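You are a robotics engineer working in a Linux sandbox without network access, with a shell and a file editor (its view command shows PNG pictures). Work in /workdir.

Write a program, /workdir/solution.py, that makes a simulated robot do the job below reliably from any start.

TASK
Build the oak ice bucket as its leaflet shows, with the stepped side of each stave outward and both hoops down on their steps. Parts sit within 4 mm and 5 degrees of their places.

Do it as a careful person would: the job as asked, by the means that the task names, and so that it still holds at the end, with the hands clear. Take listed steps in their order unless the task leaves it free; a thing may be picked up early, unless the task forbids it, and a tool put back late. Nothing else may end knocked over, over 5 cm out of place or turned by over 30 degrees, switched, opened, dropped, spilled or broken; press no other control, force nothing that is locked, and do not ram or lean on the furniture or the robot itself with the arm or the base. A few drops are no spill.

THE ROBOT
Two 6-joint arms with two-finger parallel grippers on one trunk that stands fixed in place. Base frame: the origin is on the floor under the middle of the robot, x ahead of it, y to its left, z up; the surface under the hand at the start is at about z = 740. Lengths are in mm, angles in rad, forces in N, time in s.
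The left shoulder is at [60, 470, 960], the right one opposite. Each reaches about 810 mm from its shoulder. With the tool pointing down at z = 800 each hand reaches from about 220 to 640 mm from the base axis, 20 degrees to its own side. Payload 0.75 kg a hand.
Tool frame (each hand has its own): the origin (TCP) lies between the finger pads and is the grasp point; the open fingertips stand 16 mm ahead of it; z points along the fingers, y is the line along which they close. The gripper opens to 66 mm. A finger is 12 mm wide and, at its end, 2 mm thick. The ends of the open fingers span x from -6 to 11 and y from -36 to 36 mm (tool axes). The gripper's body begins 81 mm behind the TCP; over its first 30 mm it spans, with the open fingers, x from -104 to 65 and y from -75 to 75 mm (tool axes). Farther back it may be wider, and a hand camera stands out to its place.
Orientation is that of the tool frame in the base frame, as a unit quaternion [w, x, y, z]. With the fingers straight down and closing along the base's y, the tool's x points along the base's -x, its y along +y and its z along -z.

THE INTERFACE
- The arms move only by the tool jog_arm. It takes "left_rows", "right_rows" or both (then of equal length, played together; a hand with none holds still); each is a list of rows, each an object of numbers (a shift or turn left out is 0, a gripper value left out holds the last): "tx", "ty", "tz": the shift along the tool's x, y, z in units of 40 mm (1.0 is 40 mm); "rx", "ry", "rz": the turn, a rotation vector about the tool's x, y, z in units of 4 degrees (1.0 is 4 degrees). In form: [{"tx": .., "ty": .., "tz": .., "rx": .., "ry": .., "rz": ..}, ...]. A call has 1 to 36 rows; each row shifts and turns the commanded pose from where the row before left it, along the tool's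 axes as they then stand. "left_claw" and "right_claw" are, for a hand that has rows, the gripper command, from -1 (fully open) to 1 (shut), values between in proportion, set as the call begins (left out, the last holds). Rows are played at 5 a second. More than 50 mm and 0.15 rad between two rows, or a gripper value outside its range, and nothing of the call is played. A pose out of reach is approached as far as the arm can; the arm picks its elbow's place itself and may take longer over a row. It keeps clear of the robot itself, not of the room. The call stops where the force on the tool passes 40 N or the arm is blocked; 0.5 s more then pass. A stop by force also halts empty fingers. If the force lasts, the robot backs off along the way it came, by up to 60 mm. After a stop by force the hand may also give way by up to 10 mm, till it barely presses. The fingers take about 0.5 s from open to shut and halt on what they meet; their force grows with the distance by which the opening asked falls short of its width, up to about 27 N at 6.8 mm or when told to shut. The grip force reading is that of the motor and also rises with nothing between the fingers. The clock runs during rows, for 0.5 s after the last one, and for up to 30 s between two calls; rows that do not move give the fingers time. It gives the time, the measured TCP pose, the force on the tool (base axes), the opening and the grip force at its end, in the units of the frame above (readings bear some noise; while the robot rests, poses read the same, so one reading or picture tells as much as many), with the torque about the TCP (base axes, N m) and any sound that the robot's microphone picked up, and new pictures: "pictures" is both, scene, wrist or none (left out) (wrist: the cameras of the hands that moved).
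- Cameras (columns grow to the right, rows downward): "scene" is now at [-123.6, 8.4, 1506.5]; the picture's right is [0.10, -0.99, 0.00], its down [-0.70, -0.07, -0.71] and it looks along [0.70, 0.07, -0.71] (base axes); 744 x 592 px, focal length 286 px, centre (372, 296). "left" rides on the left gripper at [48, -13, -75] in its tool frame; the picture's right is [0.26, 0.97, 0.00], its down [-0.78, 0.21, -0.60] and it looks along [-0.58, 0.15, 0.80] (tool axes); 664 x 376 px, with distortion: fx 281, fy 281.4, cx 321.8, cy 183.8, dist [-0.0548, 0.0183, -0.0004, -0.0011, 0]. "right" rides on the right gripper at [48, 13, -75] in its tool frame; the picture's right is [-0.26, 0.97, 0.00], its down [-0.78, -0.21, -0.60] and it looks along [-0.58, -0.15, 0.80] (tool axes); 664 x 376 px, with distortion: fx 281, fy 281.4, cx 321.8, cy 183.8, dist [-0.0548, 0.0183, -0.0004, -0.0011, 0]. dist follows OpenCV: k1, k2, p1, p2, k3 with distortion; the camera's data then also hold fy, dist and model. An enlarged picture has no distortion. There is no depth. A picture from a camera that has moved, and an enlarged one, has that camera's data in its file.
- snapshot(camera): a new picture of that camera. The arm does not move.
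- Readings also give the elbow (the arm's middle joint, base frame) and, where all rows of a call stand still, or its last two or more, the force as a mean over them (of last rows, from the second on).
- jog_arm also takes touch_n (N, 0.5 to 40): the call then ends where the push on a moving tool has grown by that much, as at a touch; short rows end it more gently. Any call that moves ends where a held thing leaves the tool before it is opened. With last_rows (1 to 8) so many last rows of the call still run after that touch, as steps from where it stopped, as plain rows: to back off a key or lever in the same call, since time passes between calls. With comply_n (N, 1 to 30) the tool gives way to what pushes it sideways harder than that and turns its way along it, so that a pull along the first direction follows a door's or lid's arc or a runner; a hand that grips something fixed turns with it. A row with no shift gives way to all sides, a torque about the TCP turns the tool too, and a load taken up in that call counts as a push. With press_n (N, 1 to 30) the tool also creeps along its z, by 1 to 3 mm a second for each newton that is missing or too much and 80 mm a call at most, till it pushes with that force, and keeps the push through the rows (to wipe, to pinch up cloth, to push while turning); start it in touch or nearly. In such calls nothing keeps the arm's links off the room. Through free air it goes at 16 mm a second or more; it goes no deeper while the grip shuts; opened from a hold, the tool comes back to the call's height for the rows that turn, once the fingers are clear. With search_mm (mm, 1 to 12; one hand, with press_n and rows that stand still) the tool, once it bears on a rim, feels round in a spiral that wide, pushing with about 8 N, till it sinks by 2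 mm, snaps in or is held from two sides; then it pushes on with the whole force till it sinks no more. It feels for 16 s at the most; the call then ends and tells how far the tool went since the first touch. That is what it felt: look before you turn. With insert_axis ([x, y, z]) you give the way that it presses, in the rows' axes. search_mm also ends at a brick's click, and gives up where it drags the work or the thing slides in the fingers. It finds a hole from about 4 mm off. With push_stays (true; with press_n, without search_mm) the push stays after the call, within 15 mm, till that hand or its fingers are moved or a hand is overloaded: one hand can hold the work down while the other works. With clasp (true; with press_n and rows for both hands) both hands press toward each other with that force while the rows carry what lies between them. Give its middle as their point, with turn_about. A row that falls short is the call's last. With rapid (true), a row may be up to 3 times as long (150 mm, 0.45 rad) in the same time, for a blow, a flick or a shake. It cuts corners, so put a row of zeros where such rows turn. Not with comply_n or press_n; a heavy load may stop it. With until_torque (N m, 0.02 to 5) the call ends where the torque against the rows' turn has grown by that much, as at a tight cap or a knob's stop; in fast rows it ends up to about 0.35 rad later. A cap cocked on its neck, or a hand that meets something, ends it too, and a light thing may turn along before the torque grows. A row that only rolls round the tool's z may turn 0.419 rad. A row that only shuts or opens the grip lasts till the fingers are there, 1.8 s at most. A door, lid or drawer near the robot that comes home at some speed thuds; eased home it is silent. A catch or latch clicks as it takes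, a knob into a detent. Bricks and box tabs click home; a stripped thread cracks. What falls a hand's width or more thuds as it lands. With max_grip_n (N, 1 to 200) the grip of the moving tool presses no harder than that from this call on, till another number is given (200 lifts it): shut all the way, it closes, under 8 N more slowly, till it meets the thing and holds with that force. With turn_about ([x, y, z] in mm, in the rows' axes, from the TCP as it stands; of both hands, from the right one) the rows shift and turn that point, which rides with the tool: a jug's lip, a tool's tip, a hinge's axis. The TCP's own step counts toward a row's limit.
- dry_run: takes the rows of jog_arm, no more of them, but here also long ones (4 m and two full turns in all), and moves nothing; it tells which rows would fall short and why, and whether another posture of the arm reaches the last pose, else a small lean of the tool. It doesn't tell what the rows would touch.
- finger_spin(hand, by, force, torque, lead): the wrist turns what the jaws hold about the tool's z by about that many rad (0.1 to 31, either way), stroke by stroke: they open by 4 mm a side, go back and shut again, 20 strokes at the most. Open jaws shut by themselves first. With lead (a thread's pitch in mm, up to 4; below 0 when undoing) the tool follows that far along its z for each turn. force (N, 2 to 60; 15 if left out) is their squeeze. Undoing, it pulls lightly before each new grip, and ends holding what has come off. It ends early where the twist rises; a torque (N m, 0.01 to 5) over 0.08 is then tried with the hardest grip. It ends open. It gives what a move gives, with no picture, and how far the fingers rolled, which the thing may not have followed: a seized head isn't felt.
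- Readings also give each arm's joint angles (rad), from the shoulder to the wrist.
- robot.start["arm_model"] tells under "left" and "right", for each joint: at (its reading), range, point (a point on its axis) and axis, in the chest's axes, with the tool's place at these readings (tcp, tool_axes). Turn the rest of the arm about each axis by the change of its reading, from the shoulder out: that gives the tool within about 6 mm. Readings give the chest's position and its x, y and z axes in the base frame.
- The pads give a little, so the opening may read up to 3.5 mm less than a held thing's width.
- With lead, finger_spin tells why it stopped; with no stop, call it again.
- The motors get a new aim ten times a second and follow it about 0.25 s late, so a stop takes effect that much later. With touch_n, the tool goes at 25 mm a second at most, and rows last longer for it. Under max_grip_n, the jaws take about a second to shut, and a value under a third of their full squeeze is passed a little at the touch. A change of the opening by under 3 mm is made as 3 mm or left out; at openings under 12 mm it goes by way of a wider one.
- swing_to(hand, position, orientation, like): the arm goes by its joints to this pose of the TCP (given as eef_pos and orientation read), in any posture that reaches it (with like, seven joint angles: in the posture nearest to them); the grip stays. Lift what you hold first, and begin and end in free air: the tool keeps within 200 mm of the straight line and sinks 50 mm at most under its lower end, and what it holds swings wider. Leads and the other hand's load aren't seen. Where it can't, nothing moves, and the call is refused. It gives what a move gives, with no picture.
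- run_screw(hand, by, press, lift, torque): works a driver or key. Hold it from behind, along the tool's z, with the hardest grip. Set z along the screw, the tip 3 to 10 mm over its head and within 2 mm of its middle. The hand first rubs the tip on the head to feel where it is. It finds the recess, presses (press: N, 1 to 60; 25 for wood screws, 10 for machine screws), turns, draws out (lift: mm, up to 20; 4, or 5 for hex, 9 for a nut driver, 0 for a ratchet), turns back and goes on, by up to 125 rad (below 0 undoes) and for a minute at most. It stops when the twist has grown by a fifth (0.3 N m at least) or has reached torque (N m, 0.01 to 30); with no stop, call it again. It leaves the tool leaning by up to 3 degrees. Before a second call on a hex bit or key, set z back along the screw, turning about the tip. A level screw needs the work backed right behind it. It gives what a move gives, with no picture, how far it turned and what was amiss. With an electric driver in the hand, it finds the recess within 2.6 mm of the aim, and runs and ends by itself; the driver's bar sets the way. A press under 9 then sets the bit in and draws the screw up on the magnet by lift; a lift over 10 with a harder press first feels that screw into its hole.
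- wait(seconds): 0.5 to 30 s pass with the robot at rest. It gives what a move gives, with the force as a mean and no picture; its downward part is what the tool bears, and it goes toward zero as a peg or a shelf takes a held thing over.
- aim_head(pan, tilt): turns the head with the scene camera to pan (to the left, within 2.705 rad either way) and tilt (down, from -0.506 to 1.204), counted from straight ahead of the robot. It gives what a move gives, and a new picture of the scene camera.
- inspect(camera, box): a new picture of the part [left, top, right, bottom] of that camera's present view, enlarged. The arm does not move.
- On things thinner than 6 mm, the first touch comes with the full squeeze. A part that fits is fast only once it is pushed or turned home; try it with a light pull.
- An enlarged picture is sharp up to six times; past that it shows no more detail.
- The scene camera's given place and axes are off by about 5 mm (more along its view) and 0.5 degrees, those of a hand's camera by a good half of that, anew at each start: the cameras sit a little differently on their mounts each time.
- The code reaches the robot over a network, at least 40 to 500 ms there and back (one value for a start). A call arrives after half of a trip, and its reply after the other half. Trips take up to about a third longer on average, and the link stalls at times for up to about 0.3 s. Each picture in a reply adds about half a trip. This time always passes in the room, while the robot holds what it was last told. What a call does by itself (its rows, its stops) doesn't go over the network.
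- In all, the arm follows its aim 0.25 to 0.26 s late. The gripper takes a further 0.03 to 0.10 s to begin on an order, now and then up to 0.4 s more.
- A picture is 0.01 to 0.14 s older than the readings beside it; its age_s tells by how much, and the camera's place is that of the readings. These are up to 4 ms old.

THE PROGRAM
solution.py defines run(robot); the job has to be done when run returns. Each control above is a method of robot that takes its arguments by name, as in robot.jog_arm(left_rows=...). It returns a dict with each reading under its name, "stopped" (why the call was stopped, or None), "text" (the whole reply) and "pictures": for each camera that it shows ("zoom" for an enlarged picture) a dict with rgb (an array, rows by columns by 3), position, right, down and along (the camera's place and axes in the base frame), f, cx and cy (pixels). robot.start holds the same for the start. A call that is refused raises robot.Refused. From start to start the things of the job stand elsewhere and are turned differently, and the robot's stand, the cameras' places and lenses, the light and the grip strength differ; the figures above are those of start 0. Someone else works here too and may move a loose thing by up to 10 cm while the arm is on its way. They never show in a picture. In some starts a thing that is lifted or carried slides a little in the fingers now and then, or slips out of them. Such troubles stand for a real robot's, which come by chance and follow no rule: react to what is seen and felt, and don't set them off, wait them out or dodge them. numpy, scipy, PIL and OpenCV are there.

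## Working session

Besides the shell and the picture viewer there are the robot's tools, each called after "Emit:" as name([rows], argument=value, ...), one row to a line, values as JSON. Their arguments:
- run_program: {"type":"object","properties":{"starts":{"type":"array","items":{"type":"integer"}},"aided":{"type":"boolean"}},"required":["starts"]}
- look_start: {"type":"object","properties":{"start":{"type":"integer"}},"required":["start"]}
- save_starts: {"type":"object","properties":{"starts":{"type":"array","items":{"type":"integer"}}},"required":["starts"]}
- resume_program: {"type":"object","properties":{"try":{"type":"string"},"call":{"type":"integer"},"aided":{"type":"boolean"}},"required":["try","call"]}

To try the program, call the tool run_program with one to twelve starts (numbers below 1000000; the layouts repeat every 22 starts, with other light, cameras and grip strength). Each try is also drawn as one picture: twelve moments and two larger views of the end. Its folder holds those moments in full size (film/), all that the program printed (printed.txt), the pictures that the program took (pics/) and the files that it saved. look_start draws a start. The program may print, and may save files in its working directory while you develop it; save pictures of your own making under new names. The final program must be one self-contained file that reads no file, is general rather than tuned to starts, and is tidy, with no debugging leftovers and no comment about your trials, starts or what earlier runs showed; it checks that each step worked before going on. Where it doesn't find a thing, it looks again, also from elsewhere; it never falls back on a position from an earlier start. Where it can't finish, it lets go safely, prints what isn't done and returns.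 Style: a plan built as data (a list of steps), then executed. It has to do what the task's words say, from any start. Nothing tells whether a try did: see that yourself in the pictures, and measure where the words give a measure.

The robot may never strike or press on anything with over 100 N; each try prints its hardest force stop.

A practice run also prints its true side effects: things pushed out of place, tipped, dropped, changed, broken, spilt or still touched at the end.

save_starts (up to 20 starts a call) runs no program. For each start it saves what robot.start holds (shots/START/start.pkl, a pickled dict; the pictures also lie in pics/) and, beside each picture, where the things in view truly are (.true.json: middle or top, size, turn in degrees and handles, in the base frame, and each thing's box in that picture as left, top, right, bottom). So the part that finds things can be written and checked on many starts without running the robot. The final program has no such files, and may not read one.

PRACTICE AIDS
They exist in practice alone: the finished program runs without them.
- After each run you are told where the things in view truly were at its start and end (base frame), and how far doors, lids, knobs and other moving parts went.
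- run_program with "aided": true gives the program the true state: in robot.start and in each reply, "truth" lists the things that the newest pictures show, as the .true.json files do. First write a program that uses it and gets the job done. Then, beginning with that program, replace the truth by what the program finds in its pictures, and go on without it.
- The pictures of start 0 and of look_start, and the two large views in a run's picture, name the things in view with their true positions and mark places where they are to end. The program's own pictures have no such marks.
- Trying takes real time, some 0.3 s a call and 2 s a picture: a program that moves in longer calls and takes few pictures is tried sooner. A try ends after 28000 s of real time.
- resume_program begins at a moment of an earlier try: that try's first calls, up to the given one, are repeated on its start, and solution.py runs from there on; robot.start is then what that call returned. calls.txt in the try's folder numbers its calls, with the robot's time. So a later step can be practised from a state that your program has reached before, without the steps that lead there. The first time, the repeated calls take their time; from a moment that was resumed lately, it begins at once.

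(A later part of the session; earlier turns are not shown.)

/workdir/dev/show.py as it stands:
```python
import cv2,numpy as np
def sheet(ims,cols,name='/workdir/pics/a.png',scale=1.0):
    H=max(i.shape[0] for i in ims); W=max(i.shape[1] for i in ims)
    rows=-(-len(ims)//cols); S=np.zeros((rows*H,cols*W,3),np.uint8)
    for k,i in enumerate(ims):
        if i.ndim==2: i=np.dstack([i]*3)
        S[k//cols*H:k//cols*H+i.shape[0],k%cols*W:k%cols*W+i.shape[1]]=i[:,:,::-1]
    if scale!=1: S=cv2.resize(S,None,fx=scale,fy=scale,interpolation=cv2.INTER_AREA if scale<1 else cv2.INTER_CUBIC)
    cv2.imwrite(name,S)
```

Emit:
run_program(starts=[17,18,11,19,1,2,6,8,14])

```text
start 17: the program ran to its end; ended at 1996 s after 1312 calls; force stops 0; side effects: none; picture: runs/022_start17/film.png
truly, at the start (base frame, mm): bucket bottom middle [463.0, 27.0, 753.0], turned 168.0 degrees; oak stave middle [550.0, 449.0, 747.0], turned -40.0 degrees; oak stave middle [454.0, 359.0, 771.0], turned -38.0 degrees; oak stave middle [395.0, 243.0, 812.0], turned -85.0 degrees; oak stave middle [405.0, 150.0, 767.0], turned 2.0 degrees; oak stave middle [365.0, 424.0, 747.0], turned 55.0 degrees; oak stave middle [465.0, 298.0, 812.0], turned -87.0 degrees; oak stave middle [469.0, 230.0, 776.0], turned 118.0 degrees; oak stave middle [347.0, 274.0, 750.0], turned 176.0 degrees; oak stave middle [527.0, 252.0, 809.0], turned -82.0 degrees; oak stave middle [453.0, 162.0, 761.0], turned -160.0 degrees; oak stave middle [547.0, 253.0, 812.0], turned -86.0 degrees; oak stave middle [287.0, 241.0, 747.0], turned 165.0 degrees; black hoop middle [537.0, -190.0, 757.0], turned -90.0 degrees; brass hoop middle [338.0, -355.0, 757.0], turned -13.0 degrees; steel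 liner middle [545.0, -355.0, 802.0], turned -90.0 degrees
truly, at the end (base frame, mm): bucket bottom middle [416.0, 8.0, 753.0], turned 172.0 degrees; oak stave middle [376.0, -44.0, 814.0], turned -38.0 degrees; oak stave middle [439.0, -52.0, 814.0], turned 21.0 degrees; oak stave middle [476.0, 31.0, 814.0], turned 112.0 degrees; oak stave middle [479.0, -2.0, 814.0], turned 82.0 degrees; oak stave middle [406.0, -56.0, 814.0], turned -8.0 degrees; oak stave middle [456.0, 58.0, 814.0], turned 141.0 degrees; oak stave middle [466.0, -33.0, 814.0], turned 52.0 degrees; oak stave middle [355.0, -16.0, 814.0], turned -68.0 degrees; oak stave middle [365.0, 48.0, 814.0], turned -128.0 degrees; oak stave middle [425.0, 71.0, 814.0], turned 172.0 degrees; oak stave middle [392.0, 68.0, 814.0], turned -158.0 degrees; oak stave middle [352.0, 17.0, 814.0], turned -99.0 degrees; black hoop middle [415.0, 7.0, 793.0], turned -42.0 degrees; brass hoop middle [415.0, 7.0, 853.0], turned 97.0 degrees; bucket lid middle [415.0, 8.0, 888.0], turned 148.0 degrees
filled 12 mounted 4 t 1996 calls 1312 cpu 310 rss 246

start 18: the program ran to its end; ended at 1801 s after 1158 calls; force stops 1, the hardest at 43 N; side effects: none; picture: runs/022_start18/film.png
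truly, at the start (base frame, mm): bucket bottom middle [524.0, -18.0, 753.0], turned 110.0 degrees; oak stave middle [432.0, 358.0, 746.0], turned -173.0 degrees; oak stave middle [489.0, 435.0, 746.0], turned -153.0 degrees; oak stave middle [376.0, 223.0, 747.0], turned 85.0 degrees; oak stave middle [363.0, 173.0, 746.0], turned -97.0 degrees; oak stave middle [566.0, 286.0, 771.0], turned 26.0 degrees; oak stave middle [523.0, 269.0, 754.0], turned 179.0 degrees; oak stave middle [618.0, 300.0, 809.0], turned -70.0 degrees; oak stave middle [614.0, 375.0, 746.0], turned 142.0 degrees; oak stave middle [641.0, 285.0, 812.0], turned -93.0 degrees; oak stave middle [672.0, 174.0, 765.0], turned -94.0 degrees; oak stave middle [445.0, 173.0, 755.0], turned -11.0 degrees; oak stave middle [575.0, 147.0, 771.0], turned -102.0 degrees; black hoop middle [614.0, -223.0, 757.0], turned -91.0 degrees; brass hoop middle [458.0, -382.0, 757.0], turned -91.0 degrees; steel liner middle [620.0, -388.0, 802.0], turned -91.0 degrees
truly, at the end (base frame, mm): bucket bottom middle [442.0, -30.0, 753.0], turned 105.0 degrees; oak stave middle [426.0, -92.0, 814.0], turned -15.0 degrees; oak stave middle [459.0, -92.0, 814.0], turned 15.0 degrees; oak stave middle [380.0, -46.0, 814.0], turned -75.0 degrees; oak stave middle [397.0, -75.0, 814.0], turned -45.0 degrees; oak stave middle [487.0, -75.0, 814.0], turned 44.0 degrees; oak stave middle [396.0, 16.0, 814.0], turned -135.0 degrees; oak stave middle [504.0, -13.0, 814.0], turned 105.0 degrees; oak stave middle [458.0, 33.0, 814.0], turned 165.0 degrees; oak stave middle [487.0, 16.0, 814.0], turned 135.0 degrees; oak stave middle [380.0, -13.0, 814.0], turned -105.0 degrees; oak stave middle [425.0, 32.0, 814.0], turned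 -165.0 degrees; oak stave middle [504.0, -46.0, 814.0], turned 75.0 degrees; black hoop middle [391.0, -225.0, 765.0], turned 162.0 degrees; brass hoop middle [458.0, -382.0, 757.0], turned -91.0 degrees; steel liner middle [620.0, -388.0, 802.0], turned -91.0 degrees
FAILED black hoop
filled 12 mounted 0 t 1801 calls 1158 cpu 279 rss 245

start 11: the program ran to its end; ended at 1783 s after 1052 calls; force stops 0; side effects: none; picture: runs/022_start11/film.png
truly, at the start (base frame, mm): bucket bottom middle [414.0, 78.0, 753.0], turned 90.0 degrees; oak stave middle [283.0, 288.0, 747.0], turned 21.0 degrees; oak stave middle [473.0, 265.0, 771.0], turned -110.0 degrees; oak stave middle [329.0, 364.0, 746.0], turned -176.0 degrees; oak stave middle [383.0, 221.0, 768.0], turned -146.0 degrees; oak stave middle [472.0, 434.0, 802.0], turned 8.0 degrees; oak stave middle [460.0, 346.0, 812.0], turned -89.0 degrees; oak stave middle [368.0, 459.0, 754.0], turned 82.0 degrees; oak stave middle [627.0, 178.0, 746.0], turned 57.0 degrees; oak stave middle [534.0, 400.0, 812.0], turned -89.0 degrees; oak stave middle [535.0, 348.0, 812.0], turned -89.0 degrees; oak stave middle [369.0, 525.0, 747.0], turned 11.0 degrees; oak stave middle [499.0, 246.0, 754.0], turned -2.0 degrees; black hoop middle [502.0, -120.0, 757.0], turned -90.0 degrees; brass hoop middle [347.0, -279.0, 757.0], turned -90.0 degrees; steel liner middle [509.0, -285.0, 802.0], turned -90.0 degrees
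truly, at the end (base frame, mm): bucket bottom middle [414.0, 78.0, 753.0], turned 90.0 degrees; oak stave middle [382.0, 134.0, 814.0], turned -150.0 degrees; oak stave middle [414.0, 143.0, 814.0], turned -180.0 degrees; oak stave middle [382.0, 22.0, 814.0], turned -31.0 degrees; oak stave middle [446.0, 22.0, 814.0], turned 30.0 degrees; oak stave middle [414.0, 13.0, 814.0], turned -1.0 degrees; oak stave middle [479.0, 78.0, 814.0], turned 90.0 degrees; oak stave middle [350.0, 78.0, 814.0], turned -90.0 degrees; oak stave middle [470.0, 46.0, 814.0], turned 60.0 degrees; oak stave middle [470.0, 111.0, 814.0], turned 121.0 degrees; oak stave middle [446.0, 134.0, 814.0], turned 151.0 degrees; oak stave middle [358.0, 46.0, 814.0], turned -60.0 degrees; oak stave middle [358.0, 111.0, 814.0], turned -120.0 degrees; black hoop middle [415.0, 78.0, 793.0], turned -13.0 degrees; brass hoop middle [414.0, 78.0, 853.0], turned 64.0 degrees; bucket lid middle [413.0, 78.0, 888.0], turned -92.0 degrees
filled 12 mounted 4 t 1782 calls 1052 cpu 244 rss 250

start 19: the program ran to its end; ended at 1819 s after 1264 calls; force stops 0; side effects: none; picture: runs/022_start19/film.png
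truly, at the start (base frame, mm): bucket bottom middle [417.0, 113.0, 753.0], turned -99.0 degrees; oak stave middle [373.0, 565.0, 747.0], turned 15.0 degrees; oak stave middle [397.0, 397.0, 812.0], turned -91.0 degrees; oak stave middle [397.0, 345.0, 812.0], turned -91.0 degrees; oak stave middle [363.0, 196.0, 747.0], turned 140.0 degrees; oak stave middle [289.0, 402.0, 746.0], turned -78.0 degrees; oak stave middle [472.0, 396.0, 812.0], turned -91.0 degrees; oak stave middle [472.0, 344.0, 812.0], turned -91.0 degrees; oak stave middle [450.0, 206.0, 762.0], turned -38.0 degrees; oak stave middle [437.0, 449.0, 754.0], turned -178.0 degrees; oak stave middle [544.0, 509.0, 750.0], turned 131.0 degrees; oak stave middle [638.0, 264.0, 774.0], turned -49.0 degrees; oak stave middle [435.0, 286.0, 752.0], turned 177.0 degrees; black hoop middle [501.0, -80.0, 757.0], turned -87.0 degrees; brass hoop middle [356.0, -248.0, 757.0], turned -87.0 degrees; steel liner middle [518.0, -244.0, 802.0], turned -87.0 degrees
truly, at the end (base frame, mm): bucket bottom middle [417.0, 113.0, 753.0], turned -99.0 degrees; oak stave middle [377.0, 63.0, 814.0], turned -39.0 degrees; oak stave middle [478.0, 135.0, 814.0], turned 111.0 degrees; oak stave middle [458.0, 163.0, 814.0], turned 141.0 degrees; oak stave middle [441.0, 52.0, 814.0], turned 21.0 degrees; oak stave middle [428.0, 176.0, 814.0], turned 171.0 degrees; oak stave middle [368.0, 154.0, 814.0], turned -129.0 degrees; oak stave middle [395.0, 173.0, 814.0], turned -159.0 degrees; oak stave middle [467.0, 72.0, 814.0], turned 51.0 degrees; oak stave middle [357.0, 90.0, 814.0], turned -69.0 degrees; oak stave middle [354.0, 123.0, 814.0], turned -99.0 degrees; oak stave middle [481.0, 102.0, 814.0], turned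 81.0 degrees; oak stave middle [407.0, 49.0, 814.0], turned -9.0 degrees; black hoop middle [417.0, 112.0, 793.0], turned -36.0 degrees; brass hoop middle [418.0, 112.0, 853.0], turned 19.0 degrees; bucket lid middle [417.0, 113.0, 888.0], turned -96.0 degrees
filled 12 mounted 4 t 1819 calls 1264 cpu 297 rss 251

start 1: the program ran to its end; ended at 2079 s after 1197 calls; force stops 0; side effects: none; picture: runs/022_start1/film.png
truly, at the start (base frame, mm): bucket bottom middle [555.0, 77.0, 753.0], turned -80.0 degrees; oak stave middle [452.0, 347.0, 768.0], turned -143.0 degrees; oak stave middle [544.0, 420.0, 753.0], turned -178.0 degrees; oak stave middle [391.0, 274.0, 760.0], turned 96.0 degrees; oak stave middle [505.0, 421.0, 768.0], turned 120.0 degrees; oak stave middle [376.0, 417.0, 752.0], turned 147.0 degrees; oak stave middle [304.0, 482.0, 747.0], turned 93.0 degrees; oak stave middle [489.0, 287.0, 770.0], turned 176.0 degrees; oak stave middle [577.0, 242.0, 768.0], turned -102.0 degrees; oak stave middle [695.0, 407.0, 756.0], turned -97.0 degrees; oak stave middle [582.0, 347.0, 812.0], turned -89.0 degrees; oak stave middle [595.0, 307.0, 769.0], turned 78.0 degrees; oak stave middle [528.0, 321.0, 770.0], turned 25.0 degrees; black hoop middle [599.0, -120.0, 757.0], turned -173.0 degrees; brass hoop middle [365.0, -289.0, 757.0], turned 81.0 degrees; steel liner middle [596.0, -304.0, 802.0], turned -90.0 degrees
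truly, at the end (base frame, mm): bucket bottom middle [373.0, 73.0, 753.0], turned -78.0 degrees; oak stave middle [421.0, 116.0, 814.0], turned 132.0 degrees; oak stave middle [310.0, 60.0, 814.0], turned -80.0 degrees; oak stave middle [416.0, 25.0, 814.0], turned 41.0 degrees; oak stave middle [353.0, 12.0, 814.0], turned -18.0 degrees; oak stave middle [393.0, 134.0, 814.0], turned 162.0 degrees; oak stave middle [330.0, 121.0, 814.0], turned -139.0 degrees; oak stave middle [386.0, 10.0, 814.0], turned 11.0 degrees; oak stave middle [434.0, 53.0, 814.0], turned 72.0 degrees; oak stave middle [360.0, 137.0, 814.0], turned -169.0 degrees; oak stave middle [436.0, 86.0, 814.0], turned 102.0 degrees; oak stave middle [324.0, 30.0, 814.0], turned -49.0 degrees; oak stave middle [312.0, 94.0, 814.0], turned -110.0 degrees; black hoop middle [372.0, 72.0, 793.0], turned -158.0 degrees; brass hoop middle [372.0, 73.0, 853.0], turned -130.0 degrees; bucket lid middle [372.0, 73.0, 888.0], turned 124.0 degrees
filled 12 mounted 4 t 2078 calls 1197 cpu 267 rss 246

start 2: the program ran to its end; ended at 1998 s after 1166 calls; force stops 0; side effects: none; picture: runs/022_start2/film.png
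truly, at the start (base frame, mm): bucket bottom middle [439.0, 112.0, 753.0], turned 51.0 degrees; oak stave middle [555.0, 502.0, 756.0], turned -81.0 degrees; oak stave middle [307.0, 225.0, 756.0], turned 139.0 degrees; oak stave middle [635.0, 252.0, 767.0], turned 87.0 degrees; oak stave middle [460.0, 431.0, 775.0], turned -110.0 degrees; oak stave middle [451.0, 376.0, 771.0], turned -62.0 degrees; oak stave middle [332.0, 341.0, 748.0], turned 178.0 degrees; oak stave middle [469.0, 304.0, 773.0], turned 95.0 degrees; oak stave middle [555.0, 303.0, 771.0], turned -101.0 degrees; oak stave middle [345.0, 400.0, 765.0], turned 88.0 degrees; oak stave middle [533.0, 396.0, 812.0], turned -90.0 degrees; oak stave middle [533.0, 345.0, 812.0], turned -89.0 degrees; oak stave middle [333.0, 484.0, 746.0], turned 165.0 degrees; black hoop middle [537.0, -90.0, 757.0], turned -90.0 degrees; brass hoop middle [327.0, -257.0, 757.0], turned -172.0 degrees; steel liner middle [545.0, -255.0, 802.0], turned -90.0 degrees
truly, at the end (base frame, mm): bucket bottom middle [395.0, 142.0, 753.0], turned 52.0 degrees; oak stave middle [459.0, 133.0, 814.0], turned 82.0 degrees; oak stave middle [419.0, 83.0, 814.0], turned 23.0 degrees; oak stave middle [355.0, 92.0, 814.0], turned -38.0 degrees; oak stave middle [436.0, 193.0, 814.0], turned 141.0 degrees; oak stave middle [372.0, 202.0, 814.0], turned -158.0 degrees; oak stave middle [345.0, 182.0, 814.0], turned -129.0 degrees; oak stave middle [446.0, 103.0, 814.0], turned 52.0 degrees; oak stave middle [405.0, 206.0, 814.0], turned 171.0 degrees; oak stave middle [456.0, 166.0, 814.0], turned 111.0 degrees; oak stave middle [335.0, 119.0, 814.0], turned -69.0 degrees; oak stave middle [386.0, 79.0, 814.0], turned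 -8.0 degrees; oak stave middle [331.0, 152.0, 814.0], turned -98.0 degrees; black hoop middle [395.0, 143.0, 793.0], turned -55.0 degrees; brass hoop middle [395.0, 142.0, 853.0], turned 29.0 degrees; steel liner middle [394.0, 142.0, 820.0], turned 2.0 degrees
filled 12 mounted 4 t 1998 calls 1166 cpu 259 rss 250

start 6: the program ran to its end; ended at 1775 s after 1139 calls; force stops 1, the hardest at 46 N; side effects: none; picture: runs/022_start6/film.png
truly, at the start (base frame, mm): bucket bottom middle [552.0, 23.0, 753.0], turned 114.0 degrees; oak stave middle [401.0, 285.0, 761.0], turned 51.0 degrees; oak stave middle [467.0, 449.0, 746.0], turned 178.0 degrees; oak stave middle [500.0, 294.0, 768.0], turned 137.0 degrees; oak stave middle [334.0, 428.0, 746.0], turned -126.0 degrees; oak stave middle [310.0, 245.0, 746.0], turned -70.0 degrees; oak stave middle [500.0, 400.0, 758.0], turned 149.0 degrees; oak stave middle [508.0, 244.0, 812.0], turned -90.0 degrees; oak stave middle [561.0, 360.0, 804.0], turned 76.0 degrees; oak stave middle [585.0, 348.0, 812.0], turned -90.0 degrees; oak stave middle [623.0, 243.0, 761.0], turned 121.0 degrees; oak stave middle [355.0, 210.0, 753.0], turned -140.0 degrees; oak stave middle [652.0, 101.0, 746.0], turned 18.0 degrees; black hoop middle [587.0, -190.0, 757.0], turned -90.0 degrees; brass hoop middle [433.0, -350.0, 757.0], turned -90.0 degrees; steel liner middle [595.0, -355.0, 802.0], turned -90.0 degrees
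truly, at the end (base frame, mm): bucket bottom middle [389.0, 26.0, 753.0], turned 117.0 degrees; oak stave middle [419.0, -31.0, 814.0], turned 28.0 degrees; oak stave middle [354.0, -28.0, 814.0], turned -33.0 degrees; oak stave middle [386.0, -38.0, 814.0], turned -3.0 degrees; oak stave middle [360.0, 84.0, 814.0], turned -153.0 degrees; oak stave middle [335.0, 61.0, 814.0], turned -123.0 degrees; oak stave middle [332.0, -4.0, 814.0], turned -62.0 degrees; oak stave middle [446.0, 56.0, 814.0], turned 117.0 degrees; oak stave middle [424.0, 81.0, 814.0], turned 147.0 degrees; oak stave middle [392.0, 91.0, 814.0], turned 177.0 degrees; oak stave middle [325.0, 30.0, 814.0], turned -92.0 degrees; oak stave middle [454.0, 24.0, 814.0], turned 88.0 degrees; oak stave middle [444.0, -8.0, 814.0], turned 58.0 degrees; black hoop middle [389.0, 26.0, 793.0], turned -101.0 degrees; brass hoop middle [389.0, 26.0, 853.0], turned 10.0 degrees; bucket lid middle [389.0, 26.0, 887.0], turned 43.0 degrees
filled 12 mounted 4 t 1775 calls 1139 cpu 259 rss 247

start 8: the program ran to its end; ended at 1679 s after 1097 calls; force stops 0; side effects: none; picture: runs/022_start8/film.png
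truly, at the start (base frame, mm): bucket bottom middle [414.0, -19.0, 753.0], turned -94.0 degrees; oak stave middle [426.0, 274.0, 766.0], turned 158.0 degrees; oak stave middle [281.0, 260.0, 746.0], turned -57.0 degrees; oak stave middle [383.0, 194.0, 812.0], turned -90.0 degrees; oak stave middle [422.0, 82.0, 747.0], turned 90.0 degrees; oak stave middle [522.0, 400.0, 747.0], turned 1.0 degrees; oak stave middle [274.0, 184.0, 746.0], turned -76.0 degrees; oak stave middle [462.0, 186.0, 771.0], turned -102.0 degrees; oak stave middle [570.0, 322.0, 765.0], turned -54.0 degrees; oak stave middle [570.0, 231.0, 774.0], turned -136.0 degrees; oak stave middle [464.0, 143.0, 768.0], turned 85.0 degrees; oak stave middle [533.0, 194.0, 812.0], turned -90.0 degrees; oak stave middle [548.0, 58.0, 747.0], turned 105.0 degrees; black hoop middle [551.0, -209.0, 757.0], turned -2.0 degrees; brass hoop middle [386.0, -395.0, 757.0], turned -90.0 degrees; steel liner middle [548.0, -400.0, 802.0], turned -90.0 degrees
truly, at the end (base frame, mm): bucket bottom middle [415.0, -19.0, 753.0], turned -94.0 degrees; oak stave middle [350.0, -13.0, 814.0], turned -95.0 degrees; oak stave middle [356.0, -46.0, 814.0], turned -64.0 degrees; oak stave middle [451.0, 35.0, 814.0], turned 146.0 degrees; oak stave middle [387.0, 39.0, 814.0], turned -154.0 degrees; oak stave middle [443.0, -77.0, 814.0], turned 26.0 degrees; oak stave middle [410.0, -83.0, 814.0], turned -4.0 degrees; oak stave middle [378.0, -72.0, 814.0], turned -34.0 degrees; oak stave middle [468.0, -55.0, 814.0], turned 56.0 degrees; oak stave middle [479.0, -23.0, 814.0], turned 86.0 degrees; oak stave middle [362.0, 18.0, 814.0], turned -125.0 degrees; oak stave middle [419.0, 46.0, 814.0], turned 176.0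 degrees; oak stave middle [473.0, 10.0, 814.0], turned 116.0 degrees; black hoop middle [415.0, -19.0, 793.0], turned 22.0 degrees; brass hoop middle [415.0, -18.0, 853.0], turned -10.0 degrees; bucket lid middle [414.0, -19.0, 888.0], turned -153.0 degrees
filled 12 mounted 4 t 1679 calls 1097 cpu 258 rss 249

start 14: the program ran to its end; ended at 2174 s after 1191 calls; force stops 1, the hardest at 45 N; side effects: none; picture: runs/022_start14/film.png
truly, at the start (base frame, mm): bucket bottom middle [436.0, -28.0, 753.0], turned 49.0 degrees; oak stave middle [338.0, 371.0, 746.0], turned -180.0 degrees; oak stave middle [464.0, 273.0, 774.0], turned 11.0 degrees; oak stave middle [626.0, 105.0, 750.0], turned 151.0 degrees; oak stave middle [380.0, 217.0, 746.0], turned -179.0 degrees; oak stave middle [509.0, 407.0, 747.0], turned -65.0 degrees; oak stave middle [512.0, 98.0, 752.0], turned -90.0 degrees; oak stave middle [517.0, 313.0, 771.0], turned -90.0 degrees; oak stave middle [623.0, 272.0, 761.0], turned 124.0 degrees; oak stave middle [650.0, 413.0, 747.0], turned -58.0 degrees; oak stave middle [596.0, 369.0, 757.0], turned -85.0 degrees; oak stave middle [390.0, 409.0, 746.0], turned -158.0 degrees; oak stave middle [546.0, 216.0, 755.0], turned 0.0 degrees; black hoop middle [587.0, -240.0, 757.0], turned -90.0 degrees; brass hoop middle [433.0, -400.0, 757.0], turned -90.0 degrees; steel liner middle [579.0, -388.0, 802.0], turned -96.0 degrees
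truly, at the end (base frame, mm): bucket bottom middle [436.0, -28.0, 753.0], turned 49.0 degrees; oak stave middle [485.0, -70.0, 814.0], turned 49.0 degrees; oak stave middle [497.0, -7.0, 814.0], turned 110.0 degrees; oak stave middle [415.0, 33.0, 814.0], turned -161.0 degrees; oak stave middle [449.0, 35.0, 814.0], turned 169.0 degrees; oak stave middle [393.0, -76.0, 814.0], turned -41.0 degrees; oak stave middle [499.0, -40.0, 814.0], turned 79.0 degrees; oak stave middle [479.0, 21.0, 814.0], turned 139.0 degrees; oak stave middle [424.0, -91.0, 814.0], turned -11.0 degrees; oak stave middle [373.0, -16.0, 814.0], turned -101.0 degrees; oak stave middle [375.0, -49.0, 814.0], turned -71.0 degrees; oak stave middle [457.0, -89.0, 814.0], turned 19.0 degrees; oak stave middle [388.0, 15.0, 814.0], turned -131.0 degrees; black hoop middle [436.0, -28.0, 793.0], turned -84.0 degrees; brass hoop middle [436.0, -28.0, 853.0], turned -8.0 degrees; bucket lid middle [436.0, -27.0, 888.0], turned 107.0 degrees
filled 12 mounted 4 t 2174 calls 1191 cpu 302 rss 248
```

```bash
cd /workdir/runs; for s in 18 17 11 19 1 2 6 8 14; do echo "== $s"; grep 'PRINT\|STOP\|REFUSED\|> rake\|> put_down\|> press_down' 022_start$s/trace.txt | cut -c1-200; done
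```

```text
== 18
 675  1076 PRINT stave 9: the cameras do not show what the left hand should hold 
 678  1082 PRINT stave 9: the left arm finds no free way 
 984  1548 PRINT black hoop: the right arm finds no free way 
 999  1570 PRINT black hoop: the black hoop has slid in the fingers 
1013  1589 PRINT black hoop: the black hoop has slid in the fingers 
1018  1599 > put_down right
1022  1610 STOP jog_arm stopped in row 8 (right hand): the force on the tool passed its limit at 43 N (the readings are from after the stop); the commanded pose is now the measured one
1030  1618 PRINT black hoop: the black hoop is not to be seen 
1050  1646 PRINT black hoop: the black hoop is not to be seen 
1070  1674 PRINT black hoop: the black hoop is not to be seen 
1090  1702 PRINT black hoop: the black hoop is not to be seen 
1110  1731 PRINT black hoop: the black hoop is not to be seen 
1130  1759 PRINT black hoop: the black hoop is not to be seen 
1150  1787 PRINT black hoop: the black hoop is not to be seen 
== 17
 424   668 PRINT stave 6: the fingers did not get hold of a stave 
 443   706 PRINT stave 6: the fingers did not get hold of a stave 
 462   744 PRINT stave 6: the fingers did not get hold of a stave 
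 482   783 PRINT stave 6: the fingers did not get hold of a stave 
 501   822 PRINT stave 6: the fingers did not get hold of a stave 
 521   859 PRINT stave 6: the fingers did not get hold of a stave 
 540   896 PRINT stave 6: the fingers did not get hold of a stave 
 560   936 PRINT stave 6: the fingers did not get hold of a stave 
 579   972 PRINT stave 6: the fingers did not get hold of a stave 
 599  1009 PRINT stave 6: the fingers did not get hold of a stave 
== 11
 541   952 PRINT stave 9: the other hand did not get hold of the stave 
== 19
 262   402 PRINT stave 3: a stave is not where it was seen 
 275   425 PRINT stave 3: a stave is not where it was seen 
 296   458 PRINT stave 3: the left arm finds no free way 
 607   908 PRINT stave 8: the fingers did not get hold of a stave 
 736  1087 PRINT stave 10: a stave is not where it was seen 
 918  1368 PRINT stave 12: the fingers did not get hold of a stave 
1076  1584 PRINT brass hoop: the fingers did not get to the brass hoop 
1139  1670 PRINT steel liner: the fingers did not get to the steel liner 
== 1
 644  1129 PRINT stave 9: the left arm finds no free way 
1122  1962 STOP jog_arm stopped in row 8 (right hand): the held thing left the tool; the commanded pose is now the measured one
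1122  1962 PRINT lid: what the right hand held has slipped out 
== 2
== 6
 297   511 PRINT stave 4: the left arm finds no free way 
 578   921 PRINT stave 8: the fingers did not get hold of a stave 
 596   951 STOP jog_arm stopped in row 1 (left hand): the force on the tool passed its limit at 46 N (the readings are from after the stop); the commanded pose is now the measured one
 838  1344 PRINT stave 12: no stave is found that can be gripped 
== 8
 107   209 PRINT stave 1: the cameras do not show what the right hand should hold 
 290   481 PRINT stave 4: the other hand did not get hold of the stave 
== 14
 521   995 STOP jog_arm stopped in row 7 (left hand): the held thing left the tool; the commanded pose is now the measured one
 521   995 PRINT stave 8: what the left hand held has slipped out 
 540  1036 PRINT stave 8: the fingers did not get hold of a stave 
 557  1069 STOP jog_arm stopped in row 3 (left hand): the force on the tool passed its limit at 45 N (the readings are from after the stop); the commanded pose is now the measured one
 559  1073 PRINT stave 8: the fingers did not get hold of a stave 
 677  1286 PRINT stave 9: the cameras do not show what the right hand should hold 
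 828  1550 PRINT stave 11: the cameras do not show what the left hand should hold 
 889  1674 > rake [552.9 216.6 754.8] yaw 180 tilt 89 ny 1.00 Grip(11.9 left w8/10 z[  2   0 -10]) pull [  0.1 134.    0. ]
1130  2071 STOP jog_arm stopped in row 9 (right hand): the held thing left the tool; the commanded pose is now the measured one
1130  2071 PRINT lid: what the right hand held has slipped out 
```

View /workdir/runs/022_start18/film.png

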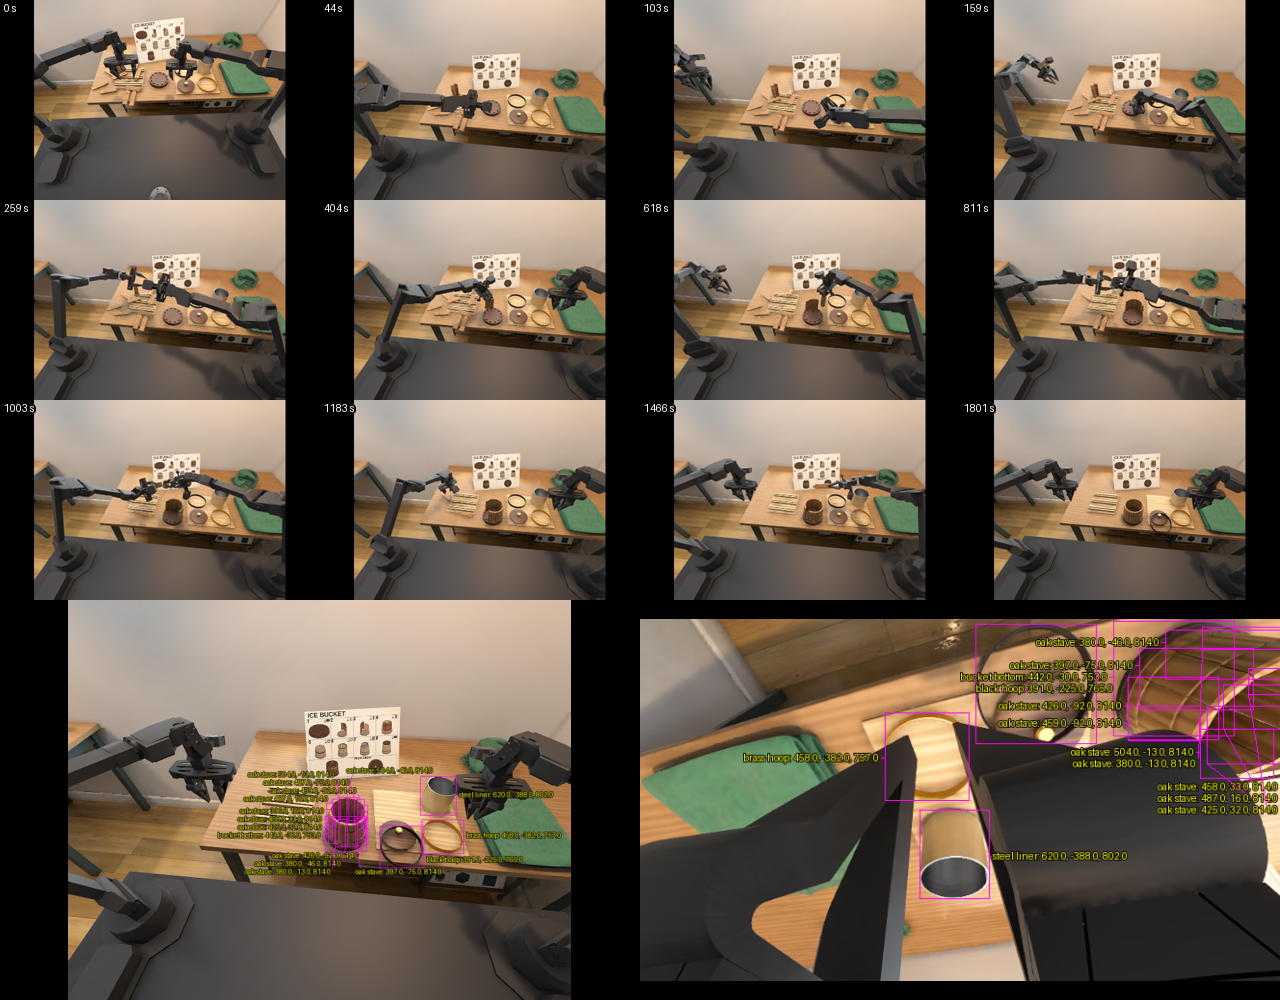

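```bash
cd /workdir/runs; awk '$1>=955 && $1<=1035' 022_start18/trace.txt | cut -c1-220; sed -n '975,1030p' 022_start18/calls.txt | cut -c1-200
```

```text
 959  1506     stands 0.55 [-0.1 -0.3 -0.1  0.1  0.1  0.2]  b0.52[ 0.3  0.8  1.  -0.1] b0.71[-0.5  0.1  1.  -0.2]
 959  1506 < stands_in -0.08 cpu0.9
 962  1512     find_bucket 0.73 [445.8 -32.7 766.1] yaw -135 tilt 0 ny -0.00
 962  1512 bottom [445.8 -32.7 766.1] yaw -135 tilt 0 ny -0.00
 962  1512 ===== counting the staves cpu 218
 962  1512 ckpt step
 973  1530 ===== black hoop cpu 220
 973  1530 ckpt step
 973  1530 > mount black hoop
 974  1530 ckpt take_round
 974  1530 > take_round black hoop
 974  1530 < round_grip Grip(0.0 right w3/29 z[  0   0 -10]) cpu0.1
 977  1538     take_round 0.69 [ 616.7 -227.1  749.2] yaw -0 tilt 1 ny 0.01
 980  1543     reach right [ 0.4  0.7  2.1  0.1 -0.1 -0.1]
 980  1543     reach right [ 0.4  0.7  2.1  0.1 -0.1 -0.1]
 981  1545     shut right 2.7
 984  1548   inhand  0.69/91[ 1.7 -2.5 -1.2 -0.3 -1.1 -0. ] 0.69/361[ 3.2 -1.9 -0.7 -0.4 -0.6 -0.1]
 984  1548   held right w2.7 G [-63.7 -31.7  23.7] z [ -0.2   0.1 -10. ] y [-8.6 -5.1  0.1]
 984  1548 ckpt put_round
 984  1548 > put_round right black hoop
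 984  1548 PRINT black hoop: the right arm finds no free way 
 984  1548 ckpt recover
 984  1548 > recover 1
 990  1560     find_bucket 0.74 [445.8 -32.7 766.1] yaw -135 tilt 0 ny -0.00
 990  1560 bottom [445.8 -32.7 766.1] yaw -135 tilt 0 ny -0.00
 992  1560   inhand  0.25/-50[ 5.6 -8.9 -6.2  0.3 -0.4  2.1] 0.73/513[ 6.5 -8.  -6.6  0.2 -0.3  2.1]
 992  1560   held right w2.7 G [-69.6 -39.   28.9] z [ -0.1   0.1 -10. ] y [-8.8 -4.8  0. ]
 992  1560 > mount black hoop
 992  1560 ckpt put_round
 992  1560 > put_round right black hoop
 999  1570     load_at 3 0.15 [ -2.8  -1.1 150.2] n [0.8 0.3]  -0. ] b0.47[ 0.2  1.   0.5 -0.3] b0.77[-0.6  0.   1.1  0.1] b0.51[-1.2 -0.3 -0.7 -0.2]
 999  1570 PRINT black hoop: the black hoop has slid in the fingers 
 999  1570 ckpt recover
 999  1570 > recover 2
1004  1580     find_bucket 0.73 [445.8 -32.7 766.1] yaw -135 tilt 0 ny -0.00
1004  1580 bottom [445.8 -32.7 766.1] yaw -135 tilt 0 ny -0.00
1006  1580   inhand  0.24/-55[-0.6 -0.3 -1.1 -0.1 -0.  -0.3] 0.74/516[ 0.6  0.1 -1.8 -0.  -0.  -0.3]
1006  1580   held right w2.7 G [-69.4 -39.4  29.2] z [ -0.1   0.  -10. ] y [-8.8 -4.8  0.1]
1006  1580 > mount black hoop
1006  1580 ckpt put_round
1006  1580 > put_round right black hoop
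1013  1589     load_at 3 0.16 [ -5.1  -0.5 149.4] n [-0.1 -0.4]  b0.44[-0.9  0.2  1.6  0.3] b0.77[-0.6  0.   1.2  0.2] b0.51[-1.1 -0.3 -0.8 -0.1]
1013  1589 PRINT black hoop: the black hoop has slid in the fingers 
1013  1589 ckpt recover
1013  1589 > recover 3
1018  1599     find_bucket 0.74 [445.9 -32.6 766.1] yaw -135 tilt 0 ny -0.00
1018  1599 bottom [445.9 -32.6 766.1] yaw -135 tilt 0 ny -0.00
1018  1599 > put_down right
1022  1610 STOP jog_arm stopped in row 8 (right hand): the force on the tool passed its limit at 43 N (the readings are from after the stop); the commanded pose is now the measured one
1024  1614 > mount black hoop
1030  1618 PRINT black hoop: the black hoop is not to be seen 
1030  1618 ckpt recover
1030  1618 > recover 0
1035  1627     find_bucket 0.74 [445.9 -32.6 766.1] yaw -135 tilt 0 ny -0.00
1035  1627 bottom [445.9 -32.6 766.1] yaw -135 tilt 0 ny -0.00
1035  1627 > mount black hoop
1035  1627 ckpt part_on_bucket
975 1537.5 s jog_arm
976 1538.3 s swing_to
977 1538.4 s inspect
978 1540.1 s jog_arm
979 1541.8 s jog_arm
980 1543.4 s jog_arm
981 1545.2 s jog_arm
982 1547.7 s jog_arm
983 1547.8 s inspect
984 1548.1 s inspect
985 1552.3 s jog_arm
986 1553.4 s jog_arm
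987 1554.2 s swing_to
988 1559.2 s jog_arm
989 1560.1 s swing_to
990 1560.2 s inspect
991 1560.9 s inspect
992 1561.2 s inspect
993 1565.4 s jog_arm
994 1566.2 s swing_to
995 1569.1 s jog_arm
996 1569.9 s swing_to
997 1570.0 s inspect
998 1570.5 s inspect
999 1571.2 s inspect
1000 1574.3 s jog_arm
1001 1575.2 s swing_to
1002 1578.7 s jog_arm
1003 1579.6 s swing_to
1004 1579.7 s inspect
1005 1580.4 s inspect
1006 1580.8 s inspect
1007 1584.9 s jog_arm
1008 1585.7 s swing_to
1009 1588.5 s jog_arm
1010 1589.3 s swing_to
1011 1589.4 s inspect
1012 1589.9 s inspect
1013 1590.6 s inspect
1014 1593.8 s jog_arm
1015 1594.7 s swing_to
1016 1598.2 s jog_arm
1017 1599.1 s swing_to
1018 1599.2 s inspect
1019 1605.3 s jog_arm
1020 1606.1 s swing_to
1021 1607.8 s jog_arm
1022 1609.8 s jog_arm
1023 1611.7 s jog_arm
1024 1614.1 s jog_arm
1025 1617.6 s jog_arm
1026 1618.5 s swing_to
1027 1618.6 s inspect
1028 1619.7 s inspect
1029 1621.0 s inspect
1030 1622.2 s inspect
```

```bash
cd /workdir/dev; cat see.py arms.py; cat ed.py
```

```text
"""see.py RUN call[:who] ...  draws the logged fits on the picture of that call"""
from harness import *
import json,glob
from show import sheet
M=load(); COL=[(0,255,0),(0,255,255),(255,0,255),(255,255,255),(0,90,255),(255,0,0)]
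def fits(run):
    f=open(f'/workdir/runs/{run}/fits.pkl','rb')
    while True:
        try: yield pickle.load(f)
        except EOFError: return
def pic(run,call):
    d=f'/workdir/runs/{run}/'
    if run.startswith('019'): call-=sum(1 for l in open(d+'trace.txt') if 'REFUSED' in l and int(l.split()[0])<=call)
    ins=[int(l.split()[0]) for l in open(d+'calls.txt') if 'inspect' in l]
    fs=sorted(glob.glob(d+'pics/*_zoom.png'),key=lambda x:int(os.path.basename(x).split('_')[0]))
    f=fs[ins.index(call)-len(ins)]
    p=json.load(open(f[:-3]+'json')); p['rgb']=cv2.imread(f)[:,:,::-1].copy(); return p
def view(run,call,pose,hidden):
    class V(M.View):
        def depths(s,h):
            m=M.View.depths(s,h)
            if not hasattr(s,'hidden'): m[np.unpackbits(hidden)[:s.height*s.width].reshape(s.height,s.width)[::2,::2]>0]=1
            return m
    return V(pic(run,call),pose)
def shape(n):
    if isinstance(n,str): return consts(M)[n]
    b=M.Bench(); b.filled=n[0]; b.mounted=[p for p in M.ROUNDS if p.name in n[1]]; return b.bucket()
def draw(v,items,scale=1,im=None,col=0):
    if im is None:
        im=cv2.resize(v.rgb,None,fx=scale,fy=scale,interpolation=cv2.INTER_CUBIC)
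        h=cv2.resize(np.uint8(v.hidden),im.shape[1::-1],interpolation=cv2.INTER_NEAREST)>0; im[h]=im[h]*[1,.8,1]+[0,50,0]
    for n,(sh,T) in enumerate(items):
        m=M.Match(v.behind(sh.placed(T)) if isinstance(sh,M.Assembly) else v,sh,T[None])
        for x,y,nx,ny,w in zip(m.x[0],m.y[0],m.nx[0],m.ny[0],m.length[0]):
            if w>0: cv2.line(im,tuple(np.int32((np.array([x-ny,y+nx])+.5)*scale*8-4)),tuple(np.int32((np.array([x+ny,y-nx])+.5)*scale*8-4)),COL[(n+col)%6],1,cv2.LINE_AA,3)
    return im
if __name__=='__main__':
    run=os.path.basename(glob.glob('/workdir/runs/'+sys.argv[1])[0]); F=list(fits(run)); ims=[]; sc=float(os.environ.get('S',1))
    for c in map(int,sys.argv[2:]):
        im=None; n=0; last={}
        for f in F:
            for call,pose,h in f['views']:
                if call==c: last[f['who']]=(f,pose,h)
        for f,pose,h in last.values():
            Ts=f['T'] if isinstance(f['T'],list) else [f['T']]
            im=draw(view(run,c,pose,h),[(shape(f['shape']),T) for T in Ts],sc,im,n); n+=1
        if im is None: im=cv2.resize(pic(run,c)['rgb'],None,fx=sc,fy=sc)
        cv2.putText(im,str(c),(5,20),0,.6,(255,255,0),2); ims.append(im)
    sheet(ims,int(os.environ.get('C',2)))
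import sys; sys.path.insert(0,'/workdir/dev')
from harness import *
import glob
M=load(); np.set_printoptions(precision=2)
run=sys.argv[1]; a,b=int(sys.argv[2]),int(sys.argv[3])
for c in sorted(int(os.path.basename(f)[:-4]) for f in glob.glob(f'/workdir/runs/{run}/ck/*.pkl')):
    if a<=c<=b:
        rig,bench,step=undump(M,open(f'/workdir/runs/{run}/ck/{c}.pkl','rb'))
        for arm in rig.arms.values(): print(c,arm.name,'joints',arm.joints,'goal',arm.goal,'tcp',arm.pose[:3,3].round(),'cmd',arm.command[:3,3].round(), 'load' if arm.load else '')
def sub(f,a,b,n=1):
    f='/workdir/src/'+f if '/' not in f else f
    s=open(f).read(); assert s.count(a)==n,(f,a,s.count(a)); open(f,'w').write(s.replace(a,b))
def func(f,name,new):
    """replace a top-level def/class"""
    import re
    f='/workdir/src/'+f; s=open(f).read()
    m=re.search(r'^(def|class) %s\b.*?(?=\n\n\n|\n*\Z)'%name,s,re.S|re.M); assert m,name
    open(f,'w').write(s[:m.start()]+new.strip('\n')+s[m.end():])
```

```bash
cd /workdir/dev; S=0.8 C=3 python see.py 022_start18 977 983 984 991 992 997 998 999 1027; python arms.py 022_start18 973 1030
```

```text
973 left joints [ 0.51 -0.25  1.89 -0.01  1.49  0.51] goal [ 0.51 -0.24  1.89 -0.    1.49  0.51] tcp [ 309.  332. 1045.] cmd [ 314.  340. 1046.] 
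973 right joints [ 0.51 -0.25  1.9  -0.    1.49  0.51] goal [ 0.51 -0.24  1.89  0.    1.49  0.51] tcp [ 308. -332. 1043.] cmd [ 303. -330. 1049.] 
974 left joints [ 0.51 -0.25  1.89 -0.01  1.49  0.51] goal [ 0.51 -0.24  1.89 -0.    1.49  0.51] tcp [ 309.  332. 1045.] cmd [ 314.  340. 1046.] 
974 right joints [ 0.51 -0.25  1.9  -0.    1.49  0.51] goal [ 0.51 -0.24  1.89  0.    1.49  0.51] tcp [ 308. -332. 1043.] cmd [ 303. -330. 1049.] 
984 left joints [ 0.51 -0.25  1.89 -0.01  1.49  0.51] goal [ 0.51 -0.24  1.89 -0.    1.49  0.51] tcp [ 309.  332. 1045.] cmd [ 314.  340. 1046.] 
984 right joints [ 0.39  0.77  1.15  0.02  1.21 -1.71] goal [ 0.39  0.77  1.15  0.02  1.21 -1.71] tcp [ 555. -260.  834.] cmd [ 560. -255.  865.] load
992 left joints [ 0.51 -0.24  1.9   0.01  1.48  0.52] goal [ 0.51 -0.24  1.89 -0.    1.49  0.51] tcp [ 309.  329. 1036.] cmd [ 317.  336. 1036.] 
992 right joints [ 0.51 -0.27  1.9  -0.    1.49  0.52] goal [ 0.51 -0.24  1.89  0.    1.49  0.51] tcp [ 307. -331. 1048.] cmd [ 303. -330. 1049.] load
999 left joints [ 0.43  0.32  1.47  0.83  1.29 -0.13] goal [ 0.43  0.33  1.47  0.83  1.29 -0.13] tcp [ 427.  143. 1021.] cmd [ 422.  143. 1010.] 
999 right joints [ 0.98  0.76  0.79  0.01  1.58 -0.32] goal [ 0.97  0.77  0.8   0.01  1.57 -0.31] tcp [368. -11. 943.] cmd [364.  -9. 955.] load
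1006 left joints [ 0.51 -0.26  1.9  -0.01  1.49  0.52] goal [ 0.51 -0.24  1.89 -0.    1.49  0.51] tcp [ 308.  332. 1046.] cmd [ 314.  340. 1046.] 
1006 right joints [ 0.51 -0.27  1.91 -0.    1.47  0.51] goal [ 0.51 -0.24  1.89  0.    1.49  0.51] tcp [ 307. -333. 1045.] cmd [ 306. -330. 1050.] load
1013 left joints [ 0.43  0.32  1.47  0.82  1.29 -0.13] goal [ 0.43  0.33  1.47  0.83  1.29 -0.13] tcp [ 427.  144. 1020.] cmd [ 422.  143. 1010.] 
1013 right joints [ 0.98  0.76  0.8   0.01  1.58 -0.32] goal [ 0.98  0.77  0.8   0.01  1.57 -0.32] tcp [365. -10. 943.] cmd [364.  -9. 955.] load
1030 left joints [ 0.51 -0.27  1.9  -0.    1.49  0.52] goal [ 0.51 -0.24  1.89 -0.    1.49  0.51] tcp [ 307.  333. 1048.] cmd [ 314.  340. 1046.] 
1030 right joints [ 0.51 -0.27  1.9   0.01  1.48  0.5 ] goal [ 0.51 -0.24  1.89  0.    1.49  0.51] tcp [ 308. -332. 1046.] cmd [ 305. -328. 1050.] Traceback (most recent call last):
  File "/workdir/dev/see.py", line 46, in <module>
    im=draw(view(run,c,pose,h),[(shape(f['shape']),T) for T in Ts],sc,im,n); n+=1
                                 ~~~~~^^^^^^^^^^^^
  File "/workdir/dev/see.py", line 27, in shape
    b=M.Bench(); b.filled=n[0]; b.mounted=[p for p in M.ROUNDS if p.name in n[1]]; return b.bucket()
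                                                                                          ~~~~~~~~^^
  File "main.py", line 1665, in bucket
TypeError: unsupported operand type(s) for -: 'list' and 'set'
```

View /workdir/pics/a.png

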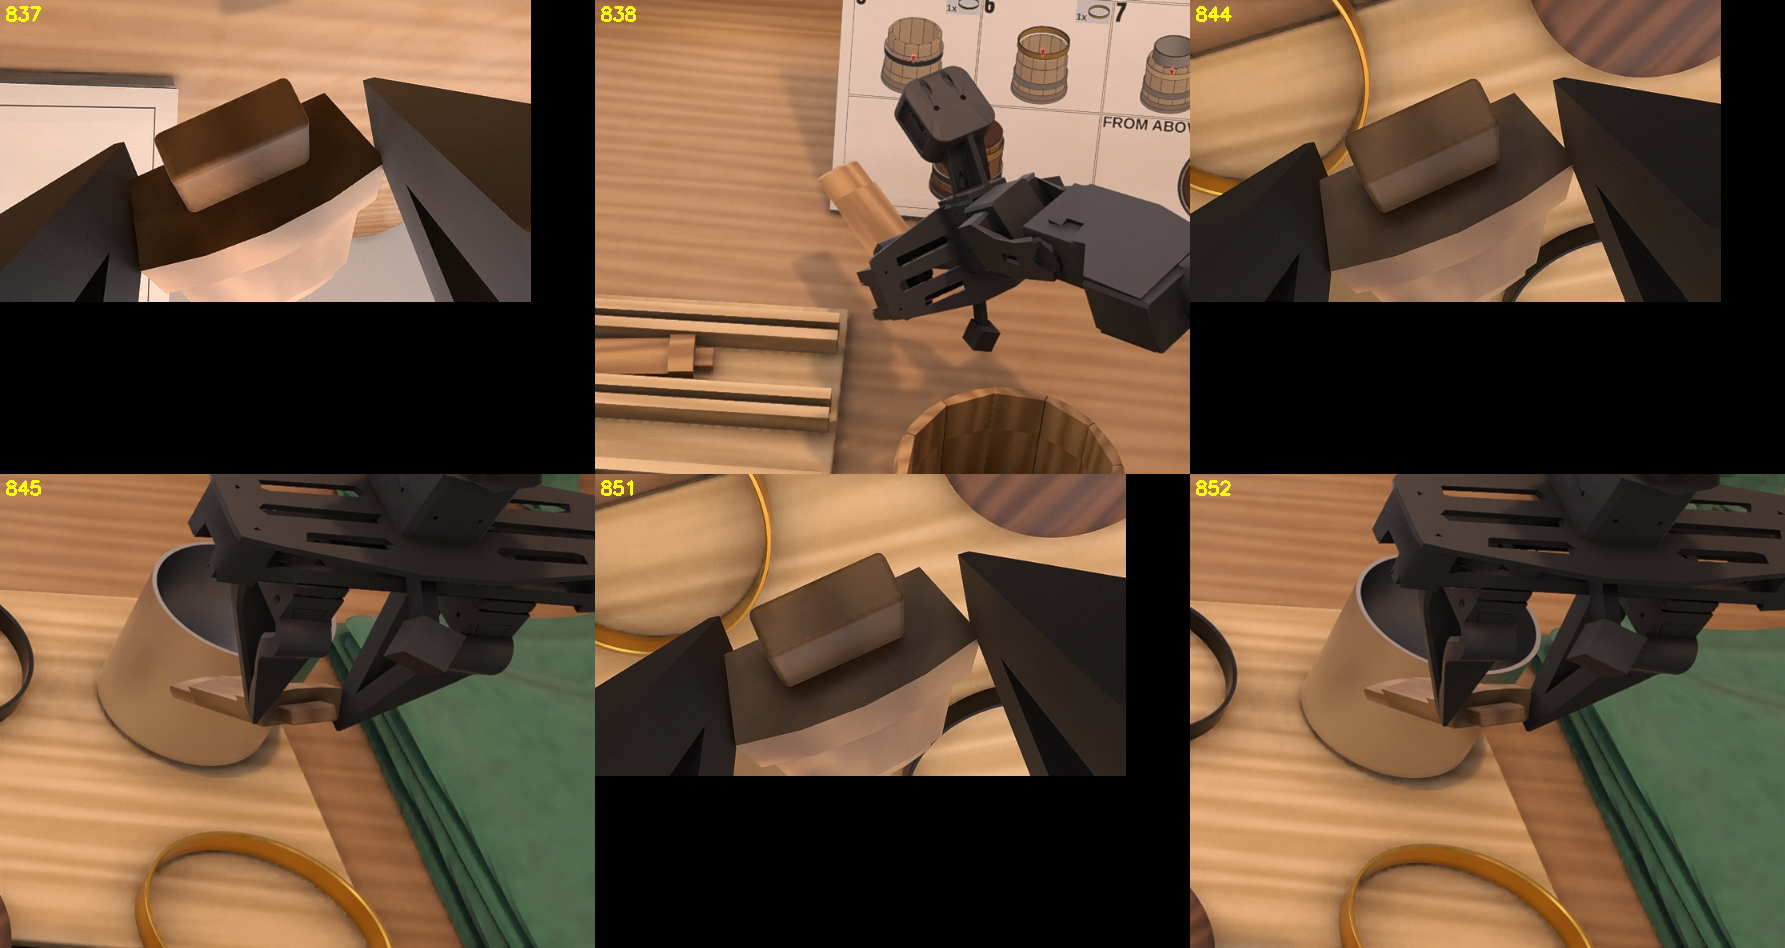

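```bash
cd /workdir/dev; sed -i 's/b.filled=n\[0\]/b.filled=frozenset(n[0])/' see.py; S=0.8 C=3 python see.py 022_start18 977 983 984 991 992 997 998 999 1027
```

```text
(no output)
```

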